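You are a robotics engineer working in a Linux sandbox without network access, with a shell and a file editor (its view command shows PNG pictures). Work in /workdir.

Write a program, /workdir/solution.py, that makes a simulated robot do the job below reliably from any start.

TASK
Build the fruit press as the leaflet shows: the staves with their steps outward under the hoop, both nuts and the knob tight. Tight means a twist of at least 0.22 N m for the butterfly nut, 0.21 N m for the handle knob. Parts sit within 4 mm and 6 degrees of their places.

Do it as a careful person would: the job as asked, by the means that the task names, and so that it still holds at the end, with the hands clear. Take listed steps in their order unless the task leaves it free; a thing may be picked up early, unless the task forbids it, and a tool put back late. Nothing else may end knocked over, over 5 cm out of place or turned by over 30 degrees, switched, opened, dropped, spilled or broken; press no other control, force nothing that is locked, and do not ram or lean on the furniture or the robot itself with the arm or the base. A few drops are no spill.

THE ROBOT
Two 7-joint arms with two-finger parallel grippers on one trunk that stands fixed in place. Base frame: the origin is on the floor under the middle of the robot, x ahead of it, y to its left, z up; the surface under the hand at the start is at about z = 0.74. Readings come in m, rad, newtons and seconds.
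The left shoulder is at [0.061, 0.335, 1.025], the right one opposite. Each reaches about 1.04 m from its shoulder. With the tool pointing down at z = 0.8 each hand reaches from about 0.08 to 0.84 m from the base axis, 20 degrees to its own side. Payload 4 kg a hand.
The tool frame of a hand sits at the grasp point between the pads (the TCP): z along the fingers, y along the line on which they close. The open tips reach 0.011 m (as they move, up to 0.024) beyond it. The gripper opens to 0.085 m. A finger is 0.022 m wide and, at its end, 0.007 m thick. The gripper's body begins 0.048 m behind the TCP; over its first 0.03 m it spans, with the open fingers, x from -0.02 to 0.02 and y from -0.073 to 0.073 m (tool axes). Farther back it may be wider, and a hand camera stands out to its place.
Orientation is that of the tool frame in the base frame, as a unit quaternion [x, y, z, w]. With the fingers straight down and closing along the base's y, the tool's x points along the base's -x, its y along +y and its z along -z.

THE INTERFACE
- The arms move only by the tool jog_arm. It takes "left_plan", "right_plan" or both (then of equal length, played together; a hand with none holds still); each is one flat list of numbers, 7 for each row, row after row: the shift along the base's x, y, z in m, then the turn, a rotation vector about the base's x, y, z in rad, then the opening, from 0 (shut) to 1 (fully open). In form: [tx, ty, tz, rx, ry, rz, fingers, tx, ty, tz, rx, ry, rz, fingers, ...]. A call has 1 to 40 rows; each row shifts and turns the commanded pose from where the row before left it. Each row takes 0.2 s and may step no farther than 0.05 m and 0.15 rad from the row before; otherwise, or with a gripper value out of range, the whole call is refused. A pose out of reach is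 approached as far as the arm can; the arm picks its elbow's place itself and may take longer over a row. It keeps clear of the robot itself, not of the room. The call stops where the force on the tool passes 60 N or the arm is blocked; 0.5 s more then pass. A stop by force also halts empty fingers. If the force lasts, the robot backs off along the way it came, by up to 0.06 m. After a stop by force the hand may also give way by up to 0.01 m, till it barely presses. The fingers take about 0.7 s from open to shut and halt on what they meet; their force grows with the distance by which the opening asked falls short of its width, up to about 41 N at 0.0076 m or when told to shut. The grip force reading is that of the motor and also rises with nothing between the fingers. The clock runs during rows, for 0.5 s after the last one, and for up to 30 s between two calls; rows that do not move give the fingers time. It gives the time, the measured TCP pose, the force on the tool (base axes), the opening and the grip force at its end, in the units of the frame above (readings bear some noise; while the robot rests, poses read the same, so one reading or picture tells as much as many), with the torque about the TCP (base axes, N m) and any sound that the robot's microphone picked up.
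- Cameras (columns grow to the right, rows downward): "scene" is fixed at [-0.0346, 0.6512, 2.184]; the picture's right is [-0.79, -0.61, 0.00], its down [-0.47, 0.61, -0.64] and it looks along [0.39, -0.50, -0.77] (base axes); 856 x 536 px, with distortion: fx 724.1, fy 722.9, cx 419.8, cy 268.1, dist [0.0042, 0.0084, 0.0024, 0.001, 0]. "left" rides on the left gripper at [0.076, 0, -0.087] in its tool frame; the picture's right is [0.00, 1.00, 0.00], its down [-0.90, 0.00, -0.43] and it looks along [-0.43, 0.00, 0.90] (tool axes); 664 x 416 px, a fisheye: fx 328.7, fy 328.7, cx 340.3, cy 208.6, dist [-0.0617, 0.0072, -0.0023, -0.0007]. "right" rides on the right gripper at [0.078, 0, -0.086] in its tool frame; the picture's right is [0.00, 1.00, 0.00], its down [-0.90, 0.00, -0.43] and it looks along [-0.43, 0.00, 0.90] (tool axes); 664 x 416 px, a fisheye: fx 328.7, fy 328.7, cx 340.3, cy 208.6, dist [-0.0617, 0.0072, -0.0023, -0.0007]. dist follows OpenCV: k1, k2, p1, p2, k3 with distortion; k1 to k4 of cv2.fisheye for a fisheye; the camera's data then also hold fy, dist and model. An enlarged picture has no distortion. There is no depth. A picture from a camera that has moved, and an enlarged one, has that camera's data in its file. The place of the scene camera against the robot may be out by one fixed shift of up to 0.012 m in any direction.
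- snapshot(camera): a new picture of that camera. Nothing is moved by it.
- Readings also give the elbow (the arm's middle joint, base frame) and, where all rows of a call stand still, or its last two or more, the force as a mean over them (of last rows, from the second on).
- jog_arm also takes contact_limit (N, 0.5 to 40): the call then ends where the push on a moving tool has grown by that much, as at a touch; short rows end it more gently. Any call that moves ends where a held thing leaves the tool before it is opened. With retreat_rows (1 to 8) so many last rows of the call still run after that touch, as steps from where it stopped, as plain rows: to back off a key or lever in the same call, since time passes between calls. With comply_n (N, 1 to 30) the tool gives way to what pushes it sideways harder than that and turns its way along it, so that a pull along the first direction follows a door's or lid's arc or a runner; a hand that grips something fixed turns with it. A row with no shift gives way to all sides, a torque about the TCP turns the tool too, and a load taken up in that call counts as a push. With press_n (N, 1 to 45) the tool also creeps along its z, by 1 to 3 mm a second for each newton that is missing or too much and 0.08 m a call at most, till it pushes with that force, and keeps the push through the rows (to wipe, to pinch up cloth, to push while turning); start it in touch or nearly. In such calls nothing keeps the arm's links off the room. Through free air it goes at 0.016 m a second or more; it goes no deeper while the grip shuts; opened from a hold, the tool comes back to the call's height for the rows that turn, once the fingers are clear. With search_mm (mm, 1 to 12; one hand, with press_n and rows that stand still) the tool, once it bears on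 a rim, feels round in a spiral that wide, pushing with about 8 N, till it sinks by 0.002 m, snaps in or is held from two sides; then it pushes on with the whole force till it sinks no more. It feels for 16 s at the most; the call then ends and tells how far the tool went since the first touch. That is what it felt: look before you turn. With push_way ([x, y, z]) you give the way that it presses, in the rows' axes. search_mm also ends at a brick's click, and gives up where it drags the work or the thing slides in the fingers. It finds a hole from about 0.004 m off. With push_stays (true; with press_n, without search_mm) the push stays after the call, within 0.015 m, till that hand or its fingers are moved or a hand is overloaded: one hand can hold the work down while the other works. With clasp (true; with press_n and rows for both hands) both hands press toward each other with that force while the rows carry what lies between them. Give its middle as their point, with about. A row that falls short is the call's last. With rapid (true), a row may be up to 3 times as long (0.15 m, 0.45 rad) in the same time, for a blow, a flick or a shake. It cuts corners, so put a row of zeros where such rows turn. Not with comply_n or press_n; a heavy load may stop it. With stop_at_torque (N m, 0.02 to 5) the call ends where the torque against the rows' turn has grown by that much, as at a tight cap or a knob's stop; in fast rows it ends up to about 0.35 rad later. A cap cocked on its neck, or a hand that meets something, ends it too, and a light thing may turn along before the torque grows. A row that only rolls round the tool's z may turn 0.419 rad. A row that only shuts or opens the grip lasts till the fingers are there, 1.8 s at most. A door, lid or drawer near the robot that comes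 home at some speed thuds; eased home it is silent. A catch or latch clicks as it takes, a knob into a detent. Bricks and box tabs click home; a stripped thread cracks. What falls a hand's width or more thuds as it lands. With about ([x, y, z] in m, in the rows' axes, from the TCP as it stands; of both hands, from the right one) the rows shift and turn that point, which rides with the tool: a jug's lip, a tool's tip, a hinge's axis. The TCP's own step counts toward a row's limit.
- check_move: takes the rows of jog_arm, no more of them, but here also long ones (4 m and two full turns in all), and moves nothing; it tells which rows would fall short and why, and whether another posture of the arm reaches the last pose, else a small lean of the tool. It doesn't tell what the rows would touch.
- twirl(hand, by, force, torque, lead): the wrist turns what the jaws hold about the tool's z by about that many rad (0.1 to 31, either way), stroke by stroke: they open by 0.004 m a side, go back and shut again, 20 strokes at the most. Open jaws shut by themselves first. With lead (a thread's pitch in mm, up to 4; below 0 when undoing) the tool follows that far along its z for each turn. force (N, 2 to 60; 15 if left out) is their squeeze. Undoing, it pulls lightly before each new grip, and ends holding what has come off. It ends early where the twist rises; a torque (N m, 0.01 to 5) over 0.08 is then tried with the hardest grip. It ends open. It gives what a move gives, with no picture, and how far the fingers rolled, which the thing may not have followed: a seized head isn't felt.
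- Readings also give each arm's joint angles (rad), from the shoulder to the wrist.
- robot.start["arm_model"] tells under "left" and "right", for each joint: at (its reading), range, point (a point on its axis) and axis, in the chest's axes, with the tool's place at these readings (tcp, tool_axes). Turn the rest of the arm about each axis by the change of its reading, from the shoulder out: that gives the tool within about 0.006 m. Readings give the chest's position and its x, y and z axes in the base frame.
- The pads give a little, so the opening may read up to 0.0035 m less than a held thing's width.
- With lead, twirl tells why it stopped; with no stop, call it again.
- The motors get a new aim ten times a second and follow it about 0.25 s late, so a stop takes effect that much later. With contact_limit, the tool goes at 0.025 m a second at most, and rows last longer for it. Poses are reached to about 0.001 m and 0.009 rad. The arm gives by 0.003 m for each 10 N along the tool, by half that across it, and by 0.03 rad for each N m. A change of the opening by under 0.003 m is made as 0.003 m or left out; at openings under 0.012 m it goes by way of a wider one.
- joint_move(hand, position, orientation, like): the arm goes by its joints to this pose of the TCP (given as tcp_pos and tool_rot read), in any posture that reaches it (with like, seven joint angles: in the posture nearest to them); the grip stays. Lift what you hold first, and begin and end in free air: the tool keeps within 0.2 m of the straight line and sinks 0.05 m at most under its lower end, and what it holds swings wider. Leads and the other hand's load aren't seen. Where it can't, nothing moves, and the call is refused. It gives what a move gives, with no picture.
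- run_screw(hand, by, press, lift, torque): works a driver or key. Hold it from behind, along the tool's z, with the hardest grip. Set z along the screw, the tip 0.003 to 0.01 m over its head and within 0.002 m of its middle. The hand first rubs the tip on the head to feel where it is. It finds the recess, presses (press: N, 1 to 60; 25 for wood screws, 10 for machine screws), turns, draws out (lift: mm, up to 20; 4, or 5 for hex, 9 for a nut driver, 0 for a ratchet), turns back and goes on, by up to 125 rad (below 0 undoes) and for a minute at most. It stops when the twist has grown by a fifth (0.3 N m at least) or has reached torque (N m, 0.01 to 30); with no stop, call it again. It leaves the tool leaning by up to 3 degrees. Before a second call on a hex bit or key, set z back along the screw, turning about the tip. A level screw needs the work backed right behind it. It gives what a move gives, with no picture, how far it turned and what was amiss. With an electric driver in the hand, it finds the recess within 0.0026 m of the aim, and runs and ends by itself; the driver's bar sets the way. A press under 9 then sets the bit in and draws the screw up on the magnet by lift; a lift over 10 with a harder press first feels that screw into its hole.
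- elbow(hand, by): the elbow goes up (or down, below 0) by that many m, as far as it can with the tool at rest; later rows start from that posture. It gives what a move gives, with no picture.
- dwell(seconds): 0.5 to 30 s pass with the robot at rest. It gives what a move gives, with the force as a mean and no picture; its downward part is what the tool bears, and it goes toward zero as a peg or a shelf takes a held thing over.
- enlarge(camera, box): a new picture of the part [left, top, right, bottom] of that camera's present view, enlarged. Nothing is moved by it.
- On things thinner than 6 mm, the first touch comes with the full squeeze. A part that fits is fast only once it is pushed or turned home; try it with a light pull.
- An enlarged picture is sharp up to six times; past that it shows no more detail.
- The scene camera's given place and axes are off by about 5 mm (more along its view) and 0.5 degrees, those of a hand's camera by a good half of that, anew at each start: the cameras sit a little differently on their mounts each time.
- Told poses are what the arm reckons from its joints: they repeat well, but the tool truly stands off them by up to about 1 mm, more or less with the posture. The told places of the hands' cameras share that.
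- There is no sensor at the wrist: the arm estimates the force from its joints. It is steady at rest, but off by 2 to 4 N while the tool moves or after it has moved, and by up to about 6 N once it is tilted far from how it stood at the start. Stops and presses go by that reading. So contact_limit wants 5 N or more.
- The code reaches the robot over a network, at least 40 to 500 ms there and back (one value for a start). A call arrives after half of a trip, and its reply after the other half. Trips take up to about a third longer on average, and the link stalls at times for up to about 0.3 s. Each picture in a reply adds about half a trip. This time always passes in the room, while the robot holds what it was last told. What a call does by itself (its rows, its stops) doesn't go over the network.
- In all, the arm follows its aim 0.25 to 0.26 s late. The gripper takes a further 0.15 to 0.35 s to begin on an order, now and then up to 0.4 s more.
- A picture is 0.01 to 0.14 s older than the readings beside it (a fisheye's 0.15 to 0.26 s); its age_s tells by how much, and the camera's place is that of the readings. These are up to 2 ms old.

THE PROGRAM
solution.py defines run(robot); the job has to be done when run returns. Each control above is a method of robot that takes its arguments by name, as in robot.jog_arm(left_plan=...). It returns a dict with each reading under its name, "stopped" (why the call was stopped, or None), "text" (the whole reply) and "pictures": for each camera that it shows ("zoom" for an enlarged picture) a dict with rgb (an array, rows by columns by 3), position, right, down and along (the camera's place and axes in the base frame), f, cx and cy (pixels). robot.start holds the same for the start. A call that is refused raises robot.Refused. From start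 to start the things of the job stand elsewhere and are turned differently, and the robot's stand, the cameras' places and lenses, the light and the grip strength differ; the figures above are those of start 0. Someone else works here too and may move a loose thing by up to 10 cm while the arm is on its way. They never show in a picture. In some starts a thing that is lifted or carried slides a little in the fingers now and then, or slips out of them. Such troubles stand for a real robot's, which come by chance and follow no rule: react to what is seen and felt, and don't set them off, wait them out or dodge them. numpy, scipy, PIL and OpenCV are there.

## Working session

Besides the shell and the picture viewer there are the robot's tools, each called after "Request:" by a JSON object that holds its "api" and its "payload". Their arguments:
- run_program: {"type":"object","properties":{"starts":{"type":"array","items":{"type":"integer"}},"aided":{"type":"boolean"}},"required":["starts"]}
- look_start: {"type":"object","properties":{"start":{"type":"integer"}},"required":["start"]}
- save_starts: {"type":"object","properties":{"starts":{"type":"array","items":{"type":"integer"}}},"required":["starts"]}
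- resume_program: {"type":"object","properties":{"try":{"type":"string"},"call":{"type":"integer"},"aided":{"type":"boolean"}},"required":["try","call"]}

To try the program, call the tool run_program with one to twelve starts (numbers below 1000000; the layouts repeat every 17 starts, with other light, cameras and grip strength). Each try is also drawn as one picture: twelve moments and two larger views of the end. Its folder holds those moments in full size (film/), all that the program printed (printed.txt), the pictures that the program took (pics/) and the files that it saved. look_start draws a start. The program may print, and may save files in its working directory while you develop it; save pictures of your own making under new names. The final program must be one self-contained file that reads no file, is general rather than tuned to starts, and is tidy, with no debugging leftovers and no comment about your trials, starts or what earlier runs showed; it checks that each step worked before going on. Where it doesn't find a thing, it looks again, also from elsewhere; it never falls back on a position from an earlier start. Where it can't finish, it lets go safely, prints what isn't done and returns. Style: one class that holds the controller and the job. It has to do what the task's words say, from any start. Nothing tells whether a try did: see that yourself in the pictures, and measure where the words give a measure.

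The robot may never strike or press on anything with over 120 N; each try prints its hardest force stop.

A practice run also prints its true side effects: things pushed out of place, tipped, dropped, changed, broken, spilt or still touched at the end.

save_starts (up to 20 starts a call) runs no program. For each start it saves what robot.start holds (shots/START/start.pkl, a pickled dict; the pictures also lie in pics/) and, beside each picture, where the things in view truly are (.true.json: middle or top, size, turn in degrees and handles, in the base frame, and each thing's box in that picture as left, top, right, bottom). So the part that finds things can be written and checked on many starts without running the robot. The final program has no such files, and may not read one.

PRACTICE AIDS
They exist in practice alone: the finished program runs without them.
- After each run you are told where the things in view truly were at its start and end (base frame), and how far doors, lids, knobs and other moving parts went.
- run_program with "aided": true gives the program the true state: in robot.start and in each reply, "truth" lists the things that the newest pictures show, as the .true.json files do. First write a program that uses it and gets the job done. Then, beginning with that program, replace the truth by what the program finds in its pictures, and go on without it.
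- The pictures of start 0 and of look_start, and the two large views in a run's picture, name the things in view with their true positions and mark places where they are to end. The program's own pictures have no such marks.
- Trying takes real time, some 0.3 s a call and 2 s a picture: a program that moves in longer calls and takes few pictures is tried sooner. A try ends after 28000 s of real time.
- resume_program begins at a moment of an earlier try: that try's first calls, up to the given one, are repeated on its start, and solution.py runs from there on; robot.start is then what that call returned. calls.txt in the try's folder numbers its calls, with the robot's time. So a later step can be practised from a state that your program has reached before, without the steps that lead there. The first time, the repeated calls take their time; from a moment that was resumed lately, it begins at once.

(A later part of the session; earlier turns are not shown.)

```bash
cd /workdir; ls runs/043_start89 | head -30; wc -l runs/043_start89/log.txt; cat runs/043_start89/printed.txt | head -50; grep -n -i "beam" runs/043_start89/log.txt | head -80
```

```text
calls.txt
film
film.png
log.txt
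o013.jpg
o014.jpg
o015.jpg
o017.jpg
o018.jpg
o019.jpg
o020.jpg
o021.jpg
o022.jpg
o023.jpg
o024.jpg
o025.jpg
o026.jpg
o027.jpg
o028.jpg
o029.jpg
o030.jpg
o031.jpg
o032.jpg
o033.jpg
o034.jpg
o035.jpg
o036.jpg
o037.jpg
o038.jpg
o039.jpg
833 runs/043_start89/log.txt
Setback: the beam did not go in.
Setback: the right hand fell short.
Setback: the right hand fell short.
Setback: there is no room for the beam.
Setback: there is no room for the beam.
Setback: there is no room for the beam.
Setback: there is no room for the beam.
Setback: there is no room for the beam.
Setback: there is no room for the beam.
Setback: there is no room for the beam.
Setback: the beam left the fingers.
Setback: no way was found to move the beam.
Not done: the beam, the butterfly nuts, the handle, the knob.
15:SURVEY edge 0.326 {'leaflet': [0.818, 0.121, -0.005], 'basin': [0.613, 0.062, -0.026], 'beam': [0.622, -0.235, 1.748], 'rack 1': [0.702, 0.297, 2.241], 'rack 2': [0.563, 0.34, 1.574], 'hoop': [0.444, 0.286, 2.798], 'handle': [0.828, -0.18, 2.19], 'nut 1': [0.477, -0.402, 0.746], 'nut 2': [0.478, -0.098, 0.495], 'knob': [0.4, -0.179, -0.082]}
374:    FIT beam right 1.07
377:    v76 fit beam+0 ag 0.51 n 783 d [-1.   1.6  0.3 -0.  -0.2 -4.4]
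379:    v77 fit beam+0 ag 0.54 n 778 d [-0.3 -0.1  0.1  0.3 -0.2 14.9]
381:    v78 fit beam+0 ag 0.54 n 692 d [-0.   0.4  0.4 -0.1 -0.1 -7.6]
387:    v79 fit beam+0 ag 0.43 n 431 d [-0.3 -0.1 -0.   1.9  0.2  1. ]
388:    v79 fit beam+0 ag 0.80 n 383 d [-1.6 -0.1 -7.5  1.7 -7.1 -0.8]
391:    v80 fit beam+0 ag 0.85 n 382 d [-0.  -0.1 -0.1  0.9 -0.2  0.3]
392:    v80 fit beam+0 ag 0.85 n 378 d [-0.1 -0.1 -0.3  0.8 -2.4  0.4]
397:    gap beam 45.5
400:    v81 fit beam+0 ag 0.78 n 379 d [-0.   0.  -0.2 -1.3 -0.6 -0.3]
401:    v81 fit beam+0 ag 0.85 n 374 d [ -0.2   0.   -0.7  -1.5 -10.5  -0.1]
405:    v82 fit beam+0 ag 0.79 n 378 d [-0.  -0.  -0.1 -0.  -0.9  1.5]
406:    v82 fit beam+0 ag 0.87 n 373 d [ -0.2  -0.   -0.5  -0.6 -11.6   1.9]
410:    v83 fit beam+0 ag 0.70 n 376 d [ 0.1  0.  -0.1  0.6 -1.4  2.3]
411:    v83 fit beam+0 ag 0.89 n 372 d [ -0.1   0.   -0.5  -0.8 -17.4   3.4]
419:    gap beam 27.0
422:    v84 fit beam+0 ag 0.21 n 374 d [ 0.  -0.  -0.   0.1  0.3 -0.5]
423:    v84 fit beam+0 ag 0.35 n 382 d [ 3.7 -0.  -1.3 -0.1 -5.  -1. ]
424:    v84 fit beam+0 ag 0.41 n 403 d [ 4.8  0.   3.8 -0.2  3.8 -1.2]
425:    v84 fit beam+0 ag 0.35 n 390 d [ 4.1 -0.  -1.2 -0.2 42.7 -1.4]
426:    v84 fit beam+0 ag 0.43 n 388 d [  4.4  -0.   -5.8   0.1 135.9  -1.6]
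427:    v84 fit beam+0 ag 0.24 n 457 d [ -1.1  -0.   -0.8   0.4 256.    1.3]
428:    v84 fit beam+0 ag 0.26 n 461 d [ -0.9   0.    0.8   0.  364.2   1.5]
429:    v84 fit beam+0 ag 0.28 n 412 d [ -1.6  -0.1   4.   -0.  454.6  -1.1]
430:    v84 fit beam+0 ag 0.28 n 347 d [ -0.8   0.    5.8   0.2 531.9   0.5]
434:    v85 fit beam+0 ag 0.36 n 389 d [-0.  -0.1 -0.  -0.5  0.1 -2.1]
435:    v85 fit beam+0 ag 0.40 n 338 d [-0.9 -0.  -5.5 -0.5 10.5 -2.5]
436:    v85 fit beam+0 ag 0.35 n 441 d [ 2.2 -0.1 11.  -0.1 -3.7 -0.7]
437:    v85 fit beam+0 ag 0.39 n 386 d [ 0.1 -0.  -4.  -0.7 37.9 -2.5]
438:    v85 fit beam+0 ag 0.32 n 450 d [  3.2  -0.1   0.4  -0.8 110.4  -1.9]
439:    v85 fit beam+0 ag 0.28 n 432 d [  2.3  -0.   -0.1   0.  235.8  -0.8]
440:    v85 fit beam+0 ag 0.25 n 308 d [ -2.5  -0.1   4.6  -0.7 360.9  -2.3]
441:    v85 fit beam+0 ag 0.15 n 257 d [ -0.7   0.    6.2   0.3 439.    0.4]
442:    v85 fit beam+0 ag 0.14 n 152 d [ -1.    0.    2.1   0.2 564.4   0.3]
446:    v86 fit beam+0 ag 0.38 n 390 d [-0.  -0.  -0.  -0.3  0.1 -1.7]
447:    v86 fit beam+0 ag 0.50 n 327 d [-1.  -0.  -5.8 -0.   7.9 -0.3]
448:    v86 fit beam+0 ag 0.32 n 434 d [ 2.4 -0.1 10.  -0.  11.8 -0.5]
449:    v86 fit beam+0 ag 0.41 n 386 d [ 0.1  0.  -4.1 -0.2 37.4 -0.5]
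450:    v86 fit beam+0 ag 0.33 n 447 d [  3.   -0.    0.2  -0.1 107.2  -0.3]
451:    v86 fit beam+0 ag 0.30 n 460 d [  3.2   0.    3.3  -0.1 242.9   0.5]
452:    v86 fit beam+0 ag 0.19 n 366 d [ -1.5  -0.1   6.7  -0.7 342.9  -2.1]
453:    v86 fit beam+0 ag 0.24 n 259 d [ -0.8  -0.1   6.6  -0.7 438.1  -2.7]
454:    v86 fit beam+0 ag 0.33 n 107 d [ -1.7   0.   -0.6   0.5 554.4   0.9]
461:    gap beam 36.7
463:    SETBACK the beam did not go in
480:    v93 fit beam+0 ag 0.14 n 354 d [-0.4 -0.  -0.   0.1  0.3 -0.4]
481:    v93 fit beam+0 ag 0.83 n 242 d [-3.4  0.  -7.3 -0.2  8.3 -1.8]
482:    v93 fit beam+0 ag 0.30 n 425 d [ 0.4 -0.   9.6  0.  -8.1 -0.9]
483:    v93 fit beam+0 ag 0.78 n 253 d [-3.2  0.  -6.9 -0.3 14.  -1.4]
484:    v93 fit beam+0 ag 0.28 n 374 d [  1.8  -0.   -1.4  -0.2 117.9  -0.9]
485:    v93 fit beam+0 ag 0.22 n 404 d [  2.5  -0.    2.2  -0.1 220.3  -2.5]
486:    v93 fit beam+0 ag 0.19 n 331 d [  4.   -0.    4.3  -0.2 320.7  -0.6]
487:    v93 fit beam+0 ag 0.38 n 175 d [ -1.5   0.   -4.5   0.1 461.5  -0.1]
488:    v93 fit beam+0 ag 0.16 n 122 d [ -0.8   0.    1.1   0.5 557.6   0.9]
493:    v94 fit beam+0 ag 0.47 n 668 d [-0.2 -1.3  0.4  0.1 -0.   1.3]
504:SURVEY edge 0.326 {'leaflet': [0.818, 0.121, -0.005], 'basin': [0.504, 0.06, -0.155], 'beam': [0.567, -0.442, 0.525], 'rack 1': [0.702, 0.298, 2.246], 'rack 2': [0.562, 0.34, 1.578], 'handle': [0.829, -0.18, 2.187], 'nut 1': [0.477, -0.402, 0.746], 'nut 2': [0.478, -0.098, 0.48], 'knob': [0.4, -0.18, -0.083]}
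505:    FIT beam right 0.91
508:    v101 fit beam+0 ag 0.50 n 784 d [-1.3  0.8  0.4 -0.3 -0.   0.4]
510:    v102 fit beam+0 ag 0.56 n 781 d [ 1.3  0.2  0.4  0.3 -0.  -7.6]
512:    v103 fit beam+0 ag 0.50 n 691 d [-0.  -1.   0.5  0.1  0.   7.1]
518:    v104 fit beam+0 ag 0.33 n 419 d [-0.3  0.1 -0.1 -0.8 -0.  -1.6]
519:    v104 fit beam+0 ag 0.64 n 394 d [-1.  -0.2 -5.9  0.6 36.3  0.2]
520:    v104 fit beam+0 ag 0.44 n 517 d [ 1.6 -0.1 12.7  1.1  6.4 -0.5]
521:    v104 fit beam+0 ag 0.75 n 400 d [-1.  -0.2 -6.   1.3 45.9 -1.2]
522:    v104 fit beam+0 ag 0.46 n 458 d [ -1.1   0.   -1.5  -0.2 124.4  -1.7]
523:    v104 fit beam+0 ag 0.32 n 514 d [ -1.3  -0.   -2.5  -0.1 256.4  -1.2]
524:    v104 fit beam+0 ag 0.30 n 576 d [  0.1  -0.    2.3   0.2 339.8  -2.3]
525:    v104 fit beam+0 ag 0.21 n 526 d [  1.2  -0.    0.5  -0.8 423.3  -2.8]
526:    v104 fit beam+0 ag 0.24 n 462 d [  3.1   0.   -0.9   0.5 515.3   0.3]
529:    v105 fit beam+0 ag 0.75 n 400 d [-0.1 -0.1 -0.1  0.3  0.2  0.2]
530:    v105 fit beam+0 ag 0.70 n 400 d [-0.4 -0.1  0.1  0.2  3.6  0. ]
534:    v106 fit beam+0 ag 0.79 n 399 d [-0.1  0.   0.  -0.3 -0.4 -0.3]
535:    v106 fit beam+0 ag 0.83 n 395 d [-0.1  0.  -0.1 -0.4 -4.7 -0.2]
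539:    v107 fit beam+0 ag 0.80 n 399 d [ 0.  -0.   0.  -0.1 -1.   0.1]
540:    v107 fit beam+0 ag 0.81 n 393 d [-0.  -0.  -0.  -0.3 -6.7  0.4]
547:    gap beam 37.2
550:    v108 fit beam+0 ag 0.30 n 393 d [-0.  -0.  -0.1  0.8  0.2  2.2]
551:    v108 fit beam+0 ag 0.61 n 419 d [ 1.  -0.1 -1.9 -1.4 36.9  1.3]
552:    v108 fit beam+0 ag 0.52 n 406 d [ 1.2  0.1  0.6 -0.5 24.  -2.2]
```

```bash
cd /workdir; sed -n 420,949p src/d_builder.py
```

```text
        found = motion @ self.where(thing)
        off = numbers(inv(self.where(thing)) @ found)
        if norm((*off[:2], max(off[2], 0))) > 3.2 * MM or norm(off[3:5]) > 5 * DEG:
            thing.parent, thing.place, thing.seat = None, found, None
            raise RuntimeError(f"the {thing.name} is not home")

    def follow_on_stud(self, hand, thing):
        """Measures where a nut or the knob stands and how it is turned; the picture only bounds its reckoned height."""
        basin, expected = self.things["basin"], self.where(thing)
        view = self.picture(hand, apply(expected, 2 * thing.shape.bulk))
        best, found = 0.0, expected
        for yaw in (0, 30, -30, 60, -60, 90) if thing.kind == "nut" else (0, 15):
            motion, agreement = self.match([view], [thing], expected, (0.0025, 0.0025, 0.005, 0.01, 0.01, 0.4),
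                                           expected @ pose(rz=yaw * DEG) @ inv(expected))
            if agreement > best:
                best, found = agreement, motion @ expected
            if best > 0.75:
                break
        if best < 0.35:
            self.miss_on_stud(thing, "was not seen on its stud")
        *shift, higher = (found - expected)[:3, 3]
        basin.place = pose(*shift) @ basin.place
        height = max(thing.place[2, 3] + higher - np.clip(higher, -2.5 * MM, 2.5 * MM), thing.seat[2, 3])
        thing.place = pose(*thing.seat[:2, 3], height, rz=heading((inv(basin.place) @ found)[:3, 0]))
        self.debug("stud fit", round(best, 2), np.round((found - expected)[:3, 3] * 1000, 1))

    def miss_on_stud(self, thing, why):
        """Reports a setback at a stud; a part that has run down some of its thread can't have left it."""
        if self.gap(thing, thing.seat) > THREAD_LENGTH - PITCH:
            self.lose(thing, why)
        raise RuntimeError(f"the {thing.name} {why}")

    # ------------------------------------------------------------ planning

    @staticmethod
    def approachable(hand, tool, width, obstacles):
        """Whether the gripper, so far open, clears the table and the obstacle points on its way down to a pose."""
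        gripper = gripper_model(round(width, 3))
        if apply(tool, gripper.bulk)[:, 2].min() < TABLE + 1 * MM:
            return False
        for step in [raised(tool, height) for height in (0, 0.01, 0.02, 0.035)] + ascent(hand, tool, 0.95):
            local = apply(inv(step), obstacles)
            local = local[((local > gripper.low - 0.01) & (local < gripper.high + 0.01)).all(1)]
            if distances(gripper, local).min(initial=1) < 2.5 * MM:
                return False
        return True

    def picks(self, thing, place=None, final=False):
        """Every (cost, hand, grasp) that can lift a thing at a place; or where it is, but for those that failed."""
        place, misses = (self.where(thing), thing.misses) if place is None else (place, [])
        obstacles = np.vstack((self.bulk(self.others([thing])), apply(place, thing.shape.points)))
        found = []
        for hand, grip in itertools.product(HANDS, GRASPS[thing.kind]):
            grip = off_the_table(place, grip)
            tool = place @ grip.place
            cost = grip.cost + strain(hand, tool) + strain(hand, raised(tool, self.LIFT))
            in_sight = (tool @ NOMINAL_MOUNT)[2, 2] < -0.48
            if (np.isfinite(cost) and in_sight and (grip.final or not final)
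                    and sum(alike(grip, miss) for miss in misses) < 2):
                for grip.opening, risk in ((grip.width + self.GAP, 0), (grip.width + 8 * MM, 1.5)):
                    if self.approachable(hand, tool, grip.opening, obstacles):
                        found.append((cost + risk, hand, grip))
                        break
        return found

    def route(self, thing, picks, goals, height):
        """The easiest pick that brings a thing down from a height onto one of the goals, or None."""
        obstacles = self.bulk(self.others([thing]))
        options = [Record(hand=hand, grip=grip, index=k,
                          cost=cost + 2 * strain(hand, raised(goal @ grip.place, height)))
                   for cost, hand, grip in picks for k, goal in enumerate(goals)]
        for option in sorted(options, key=lambda option: option.cost):
            tool = goals[option.index] @ option.grip.place
            if (np.isfinite(option.cost + strain(option.hand, tool))
                    and self.approachable(option.hand, tool, option.grip.width + 0.012, obstacles)):
                return option
        return None

    def route_to_seat(self, thing, seats, place=None):
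        goals = [self.things["basin"].place @ seat for seat in seats]
        return self.route(thing, self.picks(thing, place, True), goals, ENTRY[thing.kind] + 0.008)

    def free_places(self, thing, attitudes, keep_clear):
        """For one spot of the table after another, the handiest first, the poses in which a thing has room there."""
        crowd = KDTree(np.vstack((self.bulk(self.others([thing])), keep_clear))[:, :2])
        spots = grid(np.arange(self.table_edge + 0.06, 0.69, 0.03), np.arange(-0.44, 0.43, 0.03))
        stretch = np.min([norm(spots - SHOULDER[hand][:2], axis=1) for hand in HANDS], axis=0)
        effort = norm(spots - self.where(thing)[:2, 3], axis=1) + 3 * np.maximum(np.abs(stretch - 0.52) - 0.06, 0)
        rests = [pose(*-apply(turn, thing.shape.middle)[:2], TABLE - apply(turn, thing.shape.points)[:, 2].min()) @ turn
                 for turn in attitudes]
        for spot in spots[np.argsort(effort)]:
            if crowd.query(spot)[0] > (0.08 if thing.kind == "stave" else 0.035):
                places = [pose(*spot, rz=yaw) @ rest for yaw in ANY_WAY[::2] for rest in rests]
                outlines = [apply(place, thing.shape.bulk)[:, :2] for place in places]
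                yield [place for place, outline in zip(places, outlines)
                       if crowd.query(outline)[0].min() > 0.035 and outline[:, 0].min() > self.table_edge + 0.02]

    def route_aside(self, thing, picks, seats=None, keep_clear=np.zeros((0, 3))):
        """A pick and a free place that bring a thing on: upright if that can be, or else lying ready to be stood up."""
        def within_tilt(picks, attitudes):
            return [pick for pick in picks if any((attitude @ pick[2].place)[2, 2] < -0.55 for attitude in attitudes)]

        def leads_on(place):
            if not stands(place):
                return within_tilt(self.picks(thing, place), UPRIGHT)
            return self.route_to_seat(thing, seats, place) if seats else self.picks(thing, place, True)

        for attitudes in (UPRIGHT, LEANING, LYING) if thing.kind in THREADED else (UPRIGHT, LYING):
            fitting = within_tilt(picks, attitudes)
            for places in itertools.islice(self.free_places(thing, attitudes, keep_clear), 60 if fitting else 0):
                while option := self.route(thing, fitting, places, self.LIFT):
                    option.place = places.pop(option.index)
                    if leads_on(settled(option.place)):
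                        return option
        return None

    def route_into_open(self, thing):
        """A hand, its pose with shut fingers on a hemmed-in part, and the shift that frees the part best; or None."""
        place, outline, obstacles = self.where(thing), self.bulk([thing]), self.bulk(self.others([thing]))
        crowd = KDTree(obstacles)
        room = min(crowd.query(outline)[0].min() - 1.5 * MM, 0.004)
        middle = apply(place, thing.shape.middle)
        top = outline[norm((outline - middle)[:, :2], axis=1) < 0.012, 2].max(initial=middle[2])
        tools = [pose(*middle[:2], top + tip_reach(0.0), rz=yaw) @ DOWN for yaw in ANY_WAY[::2]]
        options = []
        for length, way in itertools.product((0.025, 0.05, 0.09, 0.14), heading(place[:3, 2]) + ANY_WAY[::2]):
            shift = pose(length * np.cos(way), length * np.sin(way))
            track = np.vstack([outline + share * shift[:3, 3] for share in np.linspace(0, 1, 12)])
            if crowd.query(track)[0].min() > room and track[:, 0].min() > self.table_edge + 0.01:
                ease = sum(np.exp(-cost) for cost, _, _ in self.picks(thing, shift @ place)) / (length + 0.05)
                options += [Record(cost=strain(hand, tool) + strain(hand, shift @ tool) - np.log(ease), hand=hand,
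                                   tool=tool, shift=shift) for hand in HANDS for tool in tools if ease > 0]
        for option in sorted(options, key=lambda option: option.cost):
            if np.isfinite(option.cost) and all(self.approachable(option.hand, tool, 0.0, obstacles)
                                                for tool in (option.tool, option.shift @ option.tool)):
                return option
        return None

    def basin_goal(self):
        """Where to draw the basin so that both arms can work on it, or None if it stands well enough."""
        basin = self.things["basin"]

        def overreach(shift):
            centre, *posts = apply(basin.place, [(x * MM, 0, 0) for x in (0, POST, -POST)])[:, :2] + shift
            reaches = [norm(centre - SHOULDER["left"][:2]) - 0.615, norm(centre - SHOULDER["right"][:2]) - 0.63,
                       *(norm(post - SHOULDER["right"][:2]) - 0.66 for post in posts)]
            return np.maximum(reaches, 0) @ (2, 1, 0.5, 0.5)

        if overreach(0) < 0.02:
            return None
        outline = apply(basin.place, basin.shape.bulk[::5])
        tall = outline[:, 2] > TABLE + 0.06
        racks = [self.things["rack 1"], self.things["rack 2"]]
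        fixed = KDTree(self.bulk(racks + [self.things["leaflet"]])[:, :2])
        staves = KDTree(self.bulk([thing for rack in racks for thing in self.group(rack)])[:, :2])
        shifts = grid(np.arange(-0.3, 0.101, 0.01), np.arange(-0.2, 0.301, 0.01))
        costs = norm(shifts, axis=1) + 5 * np.array([overreach(shift) for shift in shifts])
        best, best_cost = None, 5 * overreach(0) - 0.03
        for k in np.argsort(costs):
            if costs[k] >= best_cost:
                break
            goal, moved = pose(*shifts[k]) @ basin.place, outline[:, :2] + shifts[k]
            if (goal[0, 3] > self.table_edge + 0.114 and fixed.query(moved)[0].min() > 0.02
                    and staves.query(moved[tall])[0].min() > 0.08
                    and fixed.query(self.sweep(goal)[:, :2])[0].min() > 0.008):
                cost = costs[k] + 0.04 * len(self.in_the_way(goal))
                if cost < best_cost:
                    best, best_cost = goal, cost
        return best

    def sweep(self, goal):
        """Points that the basin passes over on its way to a goal."""
        basin = self.things["basin"]
        outline = apply(basin.place, basin.shape.bulk[basin.shape.bulk[:, 2] < 0.026][::2])
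        return np.vstack([outline + share * (goal - basin.place)[:3, 3] for share in np.linspace(0.1, 1, 10)])

    def in_the_way(self, goal):
        """The loose parts that the basin would brush on its way to a goal, or would hem in there."""
        passed = KDTree(self.sweep(goal)[:, :2])
        final = KDTree(apply(goal, SHAPES["basin"].bulk)[:, :2])
        outlines = [(thing, self.bulk([thing])[:, :2]) for thing in self.children(None)
                    if thing.kind in ENTRY and thing.place is not None]
        return [thing for thing, outline in outlines
                if passed.query(outline)[0].min() < 0.012 or final.query(outline)[0].min() < 0.025]

    # ------------------------------------------------------------ handling

    def shut_on(self, hand, grip):
        """Shuts the fingers and tells whether they have met the width of the grasp; if not, they open again."""
        before = self.opening[hand] * FULL_WIDTH
        self.set_width(hand, 0)
        if abs(self.width(hand) - grip.width + 1.5 * MM) < 3.5 * MM:
            return True
        self.set_width(hand, before)
        return False

    def take(self, hand, thing, grip):
        """Comes down on a thing, measuring it on the way, and shuts the fingers on it."""
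        target = self.where(thing) @ grip.place
        thing.misses.append(grip)
        self.travel(hand, ascent(hand, target, self.cruise_height(hand, target))[-1], grip.opening)
        view = self.observe(hand, thing)
        if thing.parent is not None:
            self.check_in_rack(view, thing)
        for height in [0.035] if target[2, 3] > 0.83 else [0.1, 0.035]:
            self.go(hand, drawn_in(hand, raised(self.where(thing) @ grip.place, height)), pace=0.03)
            self.observe(hand, thing)
        target = self.where(thing) @ grip.place
        self.go(hand, drawn_in(hand, raised(target, 0.025)), target, contact_limit=12)
        if not self.shut_on(hand, grip):
            raise RuntimeError(f"the fingers missed the {thing.name}")
        x, _, z, _, turn, _ = numbers(inv(self.tool[hand]) @ target)
        thing.haunts, thing.views, thing.misses = [self.where(thing)], [], []
        thing.parent, thing.place, thing.grasp = hand, pose(x, 0, z, ry=turn) @ inv(grip.place), grip

    def pick_up(self, hand, thing, grip):
        self.take(hand, thing, grip)
        self.go(hand, raised(self.tool[hand], self.LIFT), pace=0.02)

    def release(self, hand, parent):
        thing = self.held(hand)
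        self.attach(thing, parent)
        self.set_width(hand, thing.grasp.width + 0.012)

    def lower(self, hand, distance, force):
        """Goes straight down, by this distance at most, till the tool meets that force."""
        self.move(hand, raised(self.tool[hand], -distance), pace=0.004, contact_limit=force)
        self.check_hold(hand)

    def set_down(self, hand, thing, place):
        """Stands the held thing on the table and looks that it has stayed there."""
        self.travel(hand, raised(place, 0.03) @ inv(thing.place))
        self.refit_held(self.picture(hand, self.bulk([thing])), thing)
        self.go(hand, raised(place, 0.012) @ inv(thing.place), contact_limit=12)
        self.lower(hand, 0.024, 6)
        self.release(hand, None)
        thing.place = settled(pose(*(thing.place - place)[:2, 3]) @ place)
        self.go(hand, drawn_in(hand, raised(self.tool[hand], 0.04)), pace=0.02)
        self.observe(hand, thing)

    def slide_clear(self, thing):
        """Presses the shut fingers on a part that can't be grasped where it lies, and slides it into the open."""
        thing.misses = []
        option = self.route_into_open(thing) if self.bulk([thing])[:, 2].max() < TABLE + 0.05 else None
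        if option is None:
            raise RuntimeError(f"no way was found to move the {thing.name}")
        hand = option.hand
        self.travel(hand, raised(option.tool, 0.012), 0.0)
        self.lower(hand, 0.018, 5)
        self.move(hand, option.shift @ self.tool[hand], pace=0.004, press_n=8)
        self.go(hand, drawn_in(hand, raised(self.tool[hand], 0.04)), pace=0.02)
        thing.haunts, thing.parent, thing.place = [self.where(thing)], None, option.shift @ self.where(thing)
        self.lose(thing, "had to be slid clear")

    def set_aside(self, thing, **needs):
        option = self.route_aside(thing, self.picks(thing), **needs)
        if option is None:
            self.slide_clear(thing)
        else:
            self.pick_up(option.hand, thing, option.grip)
            self.set_down(option.hand, thing, option.place)

    def draw_basin(self, goal):
        """Clears the way and slides the basin along the table, held by the side that leads."""
        basin = self.things["basin"]
        for thing in self.in_the_way(goal):
            self.set_aside(thing, keep_clear=self.sweep(goal))
        way = unit((goal - basin.place)[:3, 3])
        picks = [(cost - 6 * unit(basin.place[:3, :3] @ (grip.place[:3, 3] * (1, 1, 0))) @ way, hand, grip)
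                 for cost, hand, grip in self.picks(basin)]
        option = self.route(basin, picks, [goal], self.LIFT)
        if option is None:
            raise RuntimeError("no way was found to move the basin")
        hand = option.hand
        self.take(hand, basin, option.grip)
        target = pose(*(goal - self.where(basin))[:2, 3]) @ self.tool[hand]
        try:
            if not self.move(hand, target, pace=0.012):
                self.jog(hand, [np.r_[(self.tool[hand] - target)[:3, 3], 0, 0, 0]])
        finally:
            if basin.parent == hand:
                self.release(hand, None)
        self.go(hand, *ascent(hand, self.tool[hand], self.cruise_height(hand, self.tool[hand])))
        self.refit([self.picture(hand)], basin, 0.03)
        self.observe(hand, basin)

    def align(self, hand, thing, seat):
        """Brings the held thing to just above its entry, by pictures that show it together with its seat."""
        basin = self.things["basin"]

        def above(height):
            return raised(basin.place @ seat, ENTRY[thing.kind] + height) @ inv(thing.place)

        def error():
            return numbers(inv(above(0.003) @ thing.place) @ self.where(thing))

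        def look():
            near = self.bulk(self.group(basin))
            near = near[norm(near - (basin.place @ seat)[:3, 3], axis=1) < thing.shape.radius + 0.02]
            self.observe(hand, basin, np.vstack((self.bulk([thing]), near)))

        if norm(error()[:3]) > 0.02:
            self.travel(hand, ascent(hand, above(0.03), self.cruise_height(hand, above(0)))[-1])
            look()
            self.go(hand, *ascent(hand, above(0.012), self.tool[hand][2, 3])[::-1], above(0.012), pace=0.03)
        for _ in range(3):
            look()
            off = error()
            self.debug("align", np.round(off * 1000, 1))
            self.go(hand, above(0.003))
            if norm(off[:2]) < 1.5 * MM and norm(off[3:]) * thing.shape.radius < 1.5 * MM:
                break
        for _ in range(2):
            off = (above(0.003) @ thing.place - self.where(thing))[:2, 3]
            if norm(off) > 0.5 * MM:
                self.go(hand, pose(*0.8 * off) @ self.tool[hand])

    def gap(self, thing, seat):
        """How far a thing stands above its seat."""
        return self.where(thing)[2, 3] - (self.things["basin"].place @ seat)[2, 3]

    def lower_beam(self, hand, beam, seat, nudge):
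        """Rests the beam on its studs, swings it about the one in sight till the hidden hole catches, and lowers it."""
        resting = raised(self.tool[hand], ENTRY["beam"] - 0.0055 - self.gap(beam, seat))
        holes = apply(self.where(beam), [(POST * MM, 0, 0), (-POST * MM, 0, 0)])
        pivot = max(holes, key=lambda hole: hole @ resting[:3, 0])
        self.move(hand, *(pose(*pivot, rz=nudge + swing) @ pose(*-pivot) @ resting
                          for swing in (0, 0.018, -0.018, 0.008, -0.006, 0)), pace=0.001)
        self.check_hold(hand)
        self.debug("rest", round(self.gap(beam, seat) * 1000, 1))
        if self.gap(beam, seat) < ENTRY["beam"] - 0.0025:
            self.lower(hand, self.gap(beam, seat) + 0.006, 11)
        if 0.002 < self.gap(beam, seat) < 0.02:
            self.lower(hand, self.gap(beam, seat) + 0.006, 16)

    def back_out(self, hand, thing, seat):
        """Lifts a thing that did not go in clear of its seat; if it has wedged, it is first turned level."""
        clear = raised(self.tool[hand], ENTRY[thing.kind] + 0.012 - self.gap(thing, seat))
        if self.move(hand, clear, contact_limit=16):
            self.refit_held(self.picture(hand, self.bulk([thing])), thing)
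            level = raised(self.things["basin"].place @ seat, self.gap(thing, seat))
            self.go(hand, level @ inv(thing.place), pace=0.002)
            self.go(hand, raised(self.tool[hand], ENTRY[thing.kind] + 0.012 - self.gap(thing, seat)), pace=0.004)
        self.check_hold(hand)

    def insert(self, hand, thing, seat):
        """Sets the held thing into its seat, or onto the start of its thread; feels for the way in if need be."""
        engaged, force = (THREAD_LENGTH + 0.0025, 8) if thing.kind in THREADED else (0.006, 14)
        thing.haunts.append(raised(self.things["basin"].place @ seat, THREAD_LENGTH * (thing.kind in THREADED)))
        for nudge in (0, 0.013, -0.013):
            self.align(hand, thing, seat)
            if thing.kind == "beam":
                self.lower_beam(hand, thing, seat, nudge)
            else:
                self.lower(hand, self.gap(thing, seat) + 0.006, force)
                if self.gap(thing, seat) > engaged:
                    self.debug("gap", thing.name, round(self.gap(thing, seat) * 1000, 1))
                    self.jog(hand, [np.zeros(6)] * 3, press_n=force, search_mm=5, push_way=[0, 0, -1])
                    self.check_hold(hand)
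            self.debug("gap", thing.name, round(self.gap(thing, seat) * 1000, 1))
            if self.gap(thing, seat) < engaged:
                self.release(hand, "basin")
                thing.seat = seat
                thing.place = raised(seat, THREAD_LENGTH if thing.kind in THREADED else 0)
                return
            self.back_out(hand, thing, seat)
        raise RuntimeError(f"the {thing.name} did not go in")

    def regrip(self, hand, thing, grips):
        """Winds the open hand back round a nut or the knob on its stud, and shuts it there."""
        grip = min(grips, key=lambda grip: abs(roll_of(hand, self.where(thing) @ grip.place) - 1.0))
        target = self.where(thing) @ grip.place
        target = pose(*target[:3, 3], rz=heading(target[:3, 0])) @ DOWN
        self.go(hand, raised(target, max(0.0, self.tool[hand][2, 3] - target[2, 3])), target)
        if not self.shut_on(hand, grip):
            self.miss_on_stud(thing, "was missed on its stud")
        return grip

    def tighten(self, hand, thing):
        """Turns a nut or the knob down its stud, till it has come tight and a fresh grip hardly turns it further."""
        basin = self.things["basin"]
        wide = 2 * thing.shape.high[0] + self.GAP
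        stops, slips, firm = 0, 0, False
        for _ in range(20):
            self.set_width(hand, wide)
            self.follow_on_stud(hand, thing)
            gap = self.gap(thing, thing.seat)
            self.debug("stud gap", round(gap * 1000, 1), stops, slips, "yaw", round(heading(thing.place[:3, 0]), 3))
            if firm and gap < PITCH:
                self.go(hand, drawn_in(hand, raised(self.tool[hand], 0.04)), pace=0.02)
                return
            by_hub = thing.kind == "nut" and gap < 3 * PITCH
            grips = HUB_GRASPS if by_hub else [grip for grip in GRASPS[thing.kind] if grip.final]
            grip = self.regrip(hand, thing, grips)
            try:
                reply = self.call("twirl", hand=hand, by=3.1 if by_hub or gap < PITCH else 4 * np.pi, force=15,
                                  torque=TWIST if slips < 4 else TWIST_WHEN_SLIPPING, lead=PITCH / MM)
            finally:
                self.opening[hand] = wide / FULL_WIDTH
            stopped, rolled = "torque" in (reply["stopped"] or ""), abs(reply["fingers rolled"])
            firm = stopped and stops > 0 and rolled < 1.2
            stops += stopped
            slips += not stopped and gap < PITCH / 4
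            gap = 0.0 if stopped else max(0.0, gap - PITCH * rolled / (2 * np.pi))
            turned = inv(basin.place) @ self.tool[hand] @ inv(grip.place)
            thing.place = pose(*thing.seat[:2, 3], thing.seat[2, 3] + gap, rz=heading(turned[:3, 0]))
        raise RuntimeError(f"the {thing.name} did not come tight")

    # ------------------------------------------------------------ the job

    def open_seats(self, seats):
        taken = [thing.seat[:3, 3] for thing in self.children("basin") if thing.fast]
        return [seat for seat in seats if all(norm(seat[:3, 3] - place) > 0.005 for place in taken)]

    def prepare(self):
        for hand in sorted(HANDS, key=lambda hand: SIDE[hand] * self.tool[hand][1, 3]):
            self.park(hand)
        for hand in HANDS:
            self.calibrate(hand)
        self.survey()
        if self.missing() and self.surveys < 3:
            raise RuntimeError(f"not found: {', '.join(self.missing())}")
        return True

    def place_basin(self):
        """One move that brings the basin nearer; tells whether none was needed."""
        basin = self.things["basin"]
        if basin.place is None:
            raise RuntimeError("the basin was not found")
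        goal = self.basin_goal() if norm(basin.place[:2, 3] - self.berth) > 0.02 else None
        if goal is not None and self.picks(basin):
            self.draw_basin(goal)
            return False
        self.berth = basin.place[:2, 3]
        return True

    def advance(self, kind, seats):
        """One move toward having another part of this kind in one of the seats; tells whether it now is."""
        if not self.place_basin():
            return False
        parts = [thing for thing in self.things.values()
                 if thing.kind == kind and not thing.fast and self.where(thing) is not None]
        if not parts:
            raise RuntimeError(f"no {kind} was found")
        thing = next((thing for thing in parts if thing.seat is not None), None)
        if thing is None:
            routes = [(option, part) for part in parts if (option := self.route_to_seat(part, seats))]
            if not routes:
                self.set_aside(max(parts, key=lambda part: len(self.picks(part))), seats=seats)
                return False
            # The most awkward part goes first, while the most seats are still open to it.
            option, thing = max(routes, key=lambda route: route[0].cost - 10 * len(route[1].misses))
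            hand = option.hand
            self.debug("FIT", thing.name, hand, round(option.cost, 2))
            self.pick_up(hand, thing, option.grip)
            self.insert(hand, thing, seats[option.index])
        else:
            hand = self.return_to(thing)
        if kind in THREADED:
            self.tighten(hand, thing)
        else:
            self.check_in_seat(hand, thing)
        thing.fast = True
        return True

    def return_to(self, thing):
        """Brings the hand that suits it back round a part that is in its seat; returns that hand."""
        option = self.route(thing, self.picks(thing, self.where(thing), True), [self.where(thing)], 0)
        if option is None:
            raise RuntimeError(f"the {thing.name} is out of reach")
        target = self.where(thing) @ option.grip.place
        self.travel(option.hand, raised(target, 0.03), option.grip.opening)
        self.go(option.hand, target, contact_limit=12)
        return option.hand

    def recover(self):
        """Sets down what a hand still holds, and looks over the table anew."""
        for hand in HANDS:
            self.jog(hand, [np.zeros(6)])
            self.check_hold(hand)
            if thing := self.held(hand):
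                self.survey()
                option = self.route_aside(thing, [(0, hand, Record(place=inv(thing.place), width=thing.grasp.width))])
                if option is None:
                    raise RuntimeError(f"there is no room for the {thing.name}")
                self.set_down(hand, thing, option.place)
        self.survey()
        if self.missing():
            self.survey()
        self.unsettled = False

    def persist(self, action, *arguments):
        """Repeats an action till it reports success, and recovers from its setbacks; tells whether it did."""
        for _ in range(self.ATTEMPTS):
            try:
                if self.unsettled:
                    self.recover()
                if action(*arguments):
                    return True
            except (RuntimeError, ValueError) as setback:
                self.debug("SETBACK", setback)
                print(f"Setback: {setback}.")
                self.unsettled = self.surveys > 0
        return False

    def withdraw(self):
        """Lets go of anything still held, as low as it will go, and takes both hands away."""
        for hand in sorted(HANDS, key=lambda hand: SIDE[hand] * self.tool[hand][1, 3]):
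            if self.held(hand) is not None:
                self.lower(hand, self.tool[hand][2, 3] - TABLE, 6)
                self.release(hand, None)
            self.park(hand)
        return True

    def run(self):
        steps = list(STEPS)
        if self.persist(self.prepare) and self.persist(self.place_basin):
            while steps:
                _, kind, seats = steps[0]
                if not self.open_seats(seats):
                    steps.pop(0)
                elif not self.persist(self.advance, kind, self.open_seats(seats)):
                    break
        self.unsettled = False
        self.persist(self.withdraw)
        print(f"Not done: {', '.join(title for title, _, _ in steps)}." if steps else "The press is built.")


def run(robot):
    PressBuilder(robot).run()
```

```bash
cd /workdir; sed -n 372,470p runs/043_start89/log.txt | cut -c1-220
```

```text
    v75 fit hoop+0 ag 0.44 n 169 d [-0.5  0.2  0.1  1.1  1.7  1.6]
    v75 fit hoop+0 ag 0.50 n 169 d [  1.5   0.    2.4   0.4  -4.8 -29.3]
    FIT beam right 1.07
#255 t529 jog_a r n5  [0.4885, -0.0068, 0.9589] F [1.1, -0.4, 0.8] w 0.0257 q 0.3 0.7 -0.6 1.2 0.4 1.3 0.5 el 1.35 
#256 t533 jog_a r n11  [0.6182, -0.208, 0.9586] F [-0.4, -0.8, 0.7] w 0.0504 q -0.0 0.8 -0.6 1.1 0.5 1.4 1.2 el 1.33 
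    v76 fit beam+0 ag 0.51 n 783 d [-1.   1.6  0.3 -0.  -0.2 -4.4]
#258 t535 jog_a r n5  [0.6156, -0.2088, 0.9076] F [-0.5, -1.2, 1.3] w 0.0504 q -0.0 0.8 -0.6 1.2 0.6 1.3 1.1 el 1.31 
    v77 fit beam+0 ag 0.54 n 778 d [-0.3 -0.1  0.1  0.3 -0.2 14.9]
#260 t538 jog_a r n6  [0.6158, -0.2092, 0.8428] F [0.3, 0.0, -0.2] w 0.0504 q -0.0 0.9 -0.6 1.3 0.6 1.1 1.1 el 1.29 
    v78 fit beam+0 ag 0.54 n 692 d [-0.   0.4  0.4 -0.1 -0.1 -7.6]
#262 t540 jog_a r n3 {'contact_limit': 12} [0.6159, -0.2094, 0.8082] F [-0.5, -0.2, 0.1] w 0.0504 q -0.0 0.9 -0.6 1.3 0.6 1.1 1.1 el 1.28 
#263 t542 jog_a r n1  [0.6159, -0.2095, 0.8085] F [-1.1, -0.3, 0.7] w 0.0319 q -0.0 0.9 -0.6 1.3 0.6 1.1 1.1 el 1.28 
#264 t544 jog_a r n2  [0.6153, -0.2099, 0.8253] F [0.7, -1.2, -2.2] w 0.0319 q -0.0 0.9 -0.6 1.3 0.6 1.1 1.1 el 1.29 
#265 t550 jog_a r n25  [0.5318, 0.0565, 1.0023] F [-0.5, -2.8, -1.8] w 0.0319 q 0.6 0.9 -0.3 0.7 0.1 1.7 -0.9 el 1.29 
    v79 fit basin+11 ag 0.38 n 706 d [ 6.1 -1.5 -0.2  0.1  0.2 12.2]
    v79 fit beam+0 ag 0.43 n 431 d [-0.3 -0.1 -0.   1.9  0.2  1. ]
    v79 fit beam+0 ag 0.80 n 383 d [-1.6 -0.1 -7.5  1.7 -7.1 -0.8]
#267 t552 jog_a r n6  [0.5381, 0.0534, 0.9505] F [0.6, -0.5, -0.7] w 0.0319 q 0.5 0.9 -0.3 0.8 0.1 1.5 -0.9 el 1.29 
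    v80 fit basin+11 ag 0.46 n 662 d [-0.9 -0.1  0.   0.   0.1 -4. ]
    v80 fit beam+0 ag 0.85 n 382 d [-0.  -0.1 -0.1  0.9 -0.2  0.3]
    v80 fit beam+0 ag 0.85 n 378 d [-0.1 -0.1 -0.3  0.8 -2.4  0.4]
    align [ 1.3  0.   8.8  1.1 -3.8 -3.6]
#269 t554 jog_a r n2  [0.5371, 0.054, 0.9463] F [2.0, -1.2, 4.4] w 0.0319 q 0.5 0.9 -0.3 0.8 0.1 1.5 -0.9 el 1.29 
#270 t561 jog_a r n32  [0.5372, 0.0549, 0.9459] F [-2.7, -4.9, 19.8] w 0.0319 q 0.5 0.9 -0.3 0.8 0.1 1.5 -0.9 el 1.29 
    rest 45.5
    gap beam 45.5
#271 t562 jog_a r n2 {'contact_limit': 16} [0.5372, 0.0549, 0.9459] F [-1.4, -3.4, 13.1] w 0.0319 q 0.5 0.9 -0.3 0.8 0.1 1.5 -0.9 el 1.29 
    v81 fit basin+11 ag 0.48 n 660 d [-2.6  1.2 -0.3 -0.   0.1 -1. ]
    v81 fit beam+0 ag 0.78 n 379 d [-0.   0.  -0.2 -1.3 -0.6 -0.3]
    v81 fit beam+0 ag 0.85 n 374 d [ -0.2   0.   -0.7  -1.5 -10.5  -0.1]
    align [ 3.1  0.1  4.9  4.7 -2.  -5.2]
#273 t564 jog_a r n2  [0.5372, 0.055, 0.9458] F [2.7, -2.8, 19.5] w 0.0319 q 0.5 0.9 -0.3 0.8 0.1 1.5 -0.9 el 1.29 
    v82 fit basin+11 ag 0.45 n 658 d [-1.2 -0.1 -0.3  0.2 -0.   5.3]
    v82 fit beam+0 ag 0.79 n 378 d [-0.  -0.  -0.1 -0.  -0.9  1.5]
    v82 fit beam+0 ag 0.87 n 373 d [ -0.2  -0.   -0.5  -0.6 -11.6   1.9]
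    align [  4.3   0.4   5.    2.1  -2.4 -10.1]
#275 t566 jog_a r n2  [0.5369, 0.0549, 0.9456] F [7.5, -3.4, 26.1] w 0.0319 q 0.5 0.9 -0.3 0.8 0.1 1.5 -0.9 el 1.29 
    v83 fit basin+11 ag 0.48 n 665 d [-3.6  2.7  0.5  0.3 -0.3 14. ]
    v83 fit beam+0 ag 0.70 n 376 d [ 0.1  0.  -0.1  0.6 -1.4  2.3]
    v83 fit beam+0 ag 0.89 n 372 d [ -0.1   0.   -0.5  -0.8 -17.4   3.4]
    align [  7.5  -2.4   4.6   4.7   5.8 -24.2]
#277 t568 jog_a r n2  [0.5286, 0.0592, 0.9388] F [5.2, -3.9, 23.5] w 0.0319 q 0.6 0.9 -0.3 0.9 0.2 1.5 -0.9 el 1.29 
#278 t569 jog_a r n2  [0.5286, 0.0592, 0.9388] F [3.7, -4.6, 23.7] w 0.0319 q 0.6 0.9 -0.3 0.9 0.2 1.5 -0.9 el 1.29 
#279 t570 jog_a r n2  [0.5286, 0.0593, 0.9388] F [1.9, -5.6, 23.8] w 0.0319 q 0.6 0.9 -0.3 0.9 0.2 1.5 -0.9 el 1.29 
#280 t576 jog_a r n25  [0.5284, 0.0593, 0.934] F [-1.0, -7.5, 24.9] w 0.0319 q 0.6 0.9 -0.3 0.9 0.2 1.5 -0.9 el 1.29 
    rest 34.2
#281 t578 jog_a r n14 {'contact_limit': 11} [0.5287, 0.0601, 0.9269] F [1.1, -1.9, -4.2] w 0.0317 q 0.6 0.9 -0.3 0.9 0.2 1.4 -0.9 el 1.29 STOP in row 5 (right hand): limit was asked; the commanded pose now lies on the ro
    gap beam 27.0
#282 t580 jog_a r n2 {'contact_limit': 16} [0.529, 0.0601, 0.9509] F [-1.0, -0.8, -3.3] w 0.0317 q 0.6 0.9 -0.3 0.8 0.2 1.5 -0.9 el 1.3 
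    v84 fit basin+11 ag 0.44 n 683 d [ 0.7 -0.1  0.2  0.  -0.1 13.9]
    v84 fit beam+0 ag 0.21 n 374 d [ 0.  -0.  -0.   0.1  0.3 -0.5]
    v84 fit beam+0 ag 0.35 n 382 d [ 3.7 -0.  -1.3 -0.1 -5.  -1. ]
    v84 fit beam+0 ag 0.41 n 403 d [ 4.8  0.   3.8 -0.2  3.8 -1.2]
    v84 fit beam+0 ag 0.35 n 390 d [ 4.1 -0.  -1.2 -0.2 42.7 -1.4]
    v84 fit beam+0 ag 0.43 n 388 d [  4.4  -0.   -5.8   0.1 135.9  -1.6]
    v84 fit beam+0 ag 0.24 n 457 d [ -1.1  -0.   -0.8   0.4 256.    1.3]
    v84 fit beam+0 ag 0.26 n 461 d [ -0.9   0.    0.8   0.  364.2   1.5]
    v84 fit beam+0 ag 0.28 n 412 d [ -1.6  -0.1   4.   -0.  454.6  -1.1]
    v84 fit beam+0 ag 0.28 n 347 d [ -0.8   0.    5.8   0.2 531.9   0.5]
    align [   9.7    0.1   12.    -1.6 -134.3    6.8]
#284 t582 jog_a r n2  [0.5265, 0.0606, 0.9356] F [0.3, 0.5, -1.8] w 0.0317 q 0.5 1.0 -0.3 0.7 0.1 1.6 -0.8 el 1.26 
    v85 fit basin+11 ag 0.49 n 629 d [ -2.1   1.1  -0.2  -0.1   0.1 -16.2]
    v85 fit beam+0 ag 0.36 n 389 d [-0.  -0.1 -0.  -0.5  0.1 -2.1]
    v85 fit beam+0 ag 0.40 n 338 d [-0.9 -0.  -5.5 -0.5 10.5 -2.5]
    v85 fit beam+0 ag 0.35 n 441 d [ 2.2 -0.1 11.  -0.1 -3.7 -0.7]
    v85 fit beam+0 ag 0.39 n 386 d [ 0.1 -0.  -4.  -0.7 37.9 -2.5]
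    v85 fit beam+0 ag 0.32 n 450 d [  3.2  -0.1   0.4  -0.8 110.4  -1.9]
    v85 fit beam+0 ag 0.28 n 432 d [  2.3  -0.   -0.1   0.  235.8  -0.8]
    v85 fit beam+0 ag 0.25 n 308 d [ -2.5  -0.1   4.6  -0.7 360.9  -2.3]
    v85 fit beam+0 ag 0.15 n 257 d [ -0.7   0.    6.2   0.3 439.    0.4]
    v85 fit beam+0 ag 0.14 n 152 d [ -1.    0.    2.1   0.2 564.4   0.3]
    align [ 1.6 -0.6  0.3 -1.5 -1.  17.3]
#286 t584 jog_a r n2  [0.5257, 0.0609, 0.9355] F [0.4, 0.7, -1.5] w 0.0317 q 0.5 1.0 -0.3 0.7 0.1 1.6 -0.8 el 1.26 
    v86 fit basin+11 ag 0.54 n 644 d [ 1.9 -0.8  0.5  0.1 -0.1 10.1]
    v86 fit beam+0 ag 0.38 n 390 d [-0.  -0.  -0.  -0.3  0.1 -1.7]
    v86 fit beam+0 ag 0.50 n 327 d [-1.  -0.  -5.8 -0.   7.9 -0.3]
    v86 fit beam+0 ag 0.32 n 434 d [ 2.4 -0.1 10.  -0.  11.8 -0.5]
    v86 fit beam+0 ag 0.41 n 386 d [ 0.1  0.  -4.1 -0.2 37.4 -0.5]
    v86 fit beam+0 ag 0.33 n 447 d [  3.   -0.    0.2  -0.1 107.2  -0.3]
    v86 fit beam+0 ag 0.30 n 460 d [  3.2   0.    3.3  -0.1 242.9   0.5]
    v86 fit beam+0 ag 0.19 n 366 d [ -1.5  -0.1   6.7  -0.7 342.9  -2.1]
    v86 fit beam+0 ag 0.24 n 259 d [ -0.8  -0.1   6.6  -0.7 438.1  -2.7]
    v86 fit beam+0 ag 0.33 n 107 d [ -1.7   0.   -0.6   0.5 554.4   0.9]
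    align [-0.9  1.   5.1  0.1 -3.5 -7.1]
#288 t586 jog_a r n2  [0.5263, 0.0607, 0.9331] F [-1.8, 1.1, 2.1] w 0.0317 q 0.5 1.0 -0.3 0.7 0.1 1.6 -0.8 el 1.26 
#289 t588 jog_a r n2  [0.5259, 0.0588, 0.9311] F [-0.6, -1.4, 0.7] w 0.0317 q 0.5 1.0 -0.3 0.7 0.1 1.6 -0.8 el 1.26 
#290 t589 jog_a r n2  [0.526, 0.0595, 0.9309] F [-0.5, -2.5, 0.3] w 0.0317 q 0.5 1.0 -0.3 0.7 0.1 1.6 -0.8 el 1.26 
#291 t596 jog_a r n30  [0.5262, 0.061, 0.9257] F [1.7, 0.2, 4.0] w 0.0317 q 0.5 1.0 -0.3 0.7 0.1 1.6 -0.8 el 1.26 
    rest 36.7
    gap beam 36.7
#292 t597 jog_a r n2 {'contact_limit': 16} [0.5253, 0.0611, 0.9349] F [1.0, -0.5, -4.9] w 0.0317 q 0.5 1.0 -0.3 0.7 0.1 1.6 -0.8 el 1.26 
    SETBACK the beam did not go in
#293 t598 jog_a l n1  [0.4202, 0.4798, 1.0805] F [1.2, 2.1, -0.2] w 0.018 q -0.2 0.2 0.2 1.5 -0.0 1.4 -1.1 el 1.44 
#294 t599 jog_a r n1  [0.5254, 0.061, 0.9351] F [0.9, -0.5, -4.9] w 0.0317 q 0.5 1.0 -0.3 0.7 0.1 1.6 -0.8 el 1.26 
#295 t604 jog_a r n19  [0.6096, -0.1407, 1.0302] F [-2.3, 0.8, -2.3] w 0.0317 q 0.3 0.7 0.0 0.9 -0.0 1.5 -1.9 el 1.35 
#297 t607 jog_a r n11  [0.421, -0.3004, 1.0605] F [0.6, -1.3, -2.4] w 0.0317 q 0.1 0.1 0.1 1.7 -0.0 1.3 -1.6 el 1.44 
#299 t611 jog_a r n11  [0.6001, -0.4803, 1.0494] F [1.2, 0.2, -3.4] w 0.0317 q -0.2 0.6 0.2 1.0 -0.1 1.5 -1.2 el 1.37 
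#301 t613 jog_a l n3  [0.4202, 0.4797, 1.0805] F [0.6, 1.1, -1.9] w 0.018 q -0.2 0.2 0.2 1.5 -0.0 1.4 -1.1 el 1.44 
#302 t614 jog_a l n2  [0.4197, 0.4804, 1.0796] F [1.0, 1.5, -1.3] w 0.018 q -0.2 0.2 0.2 1.5 -0.0 1.4 -1.1 el 1.44 
```

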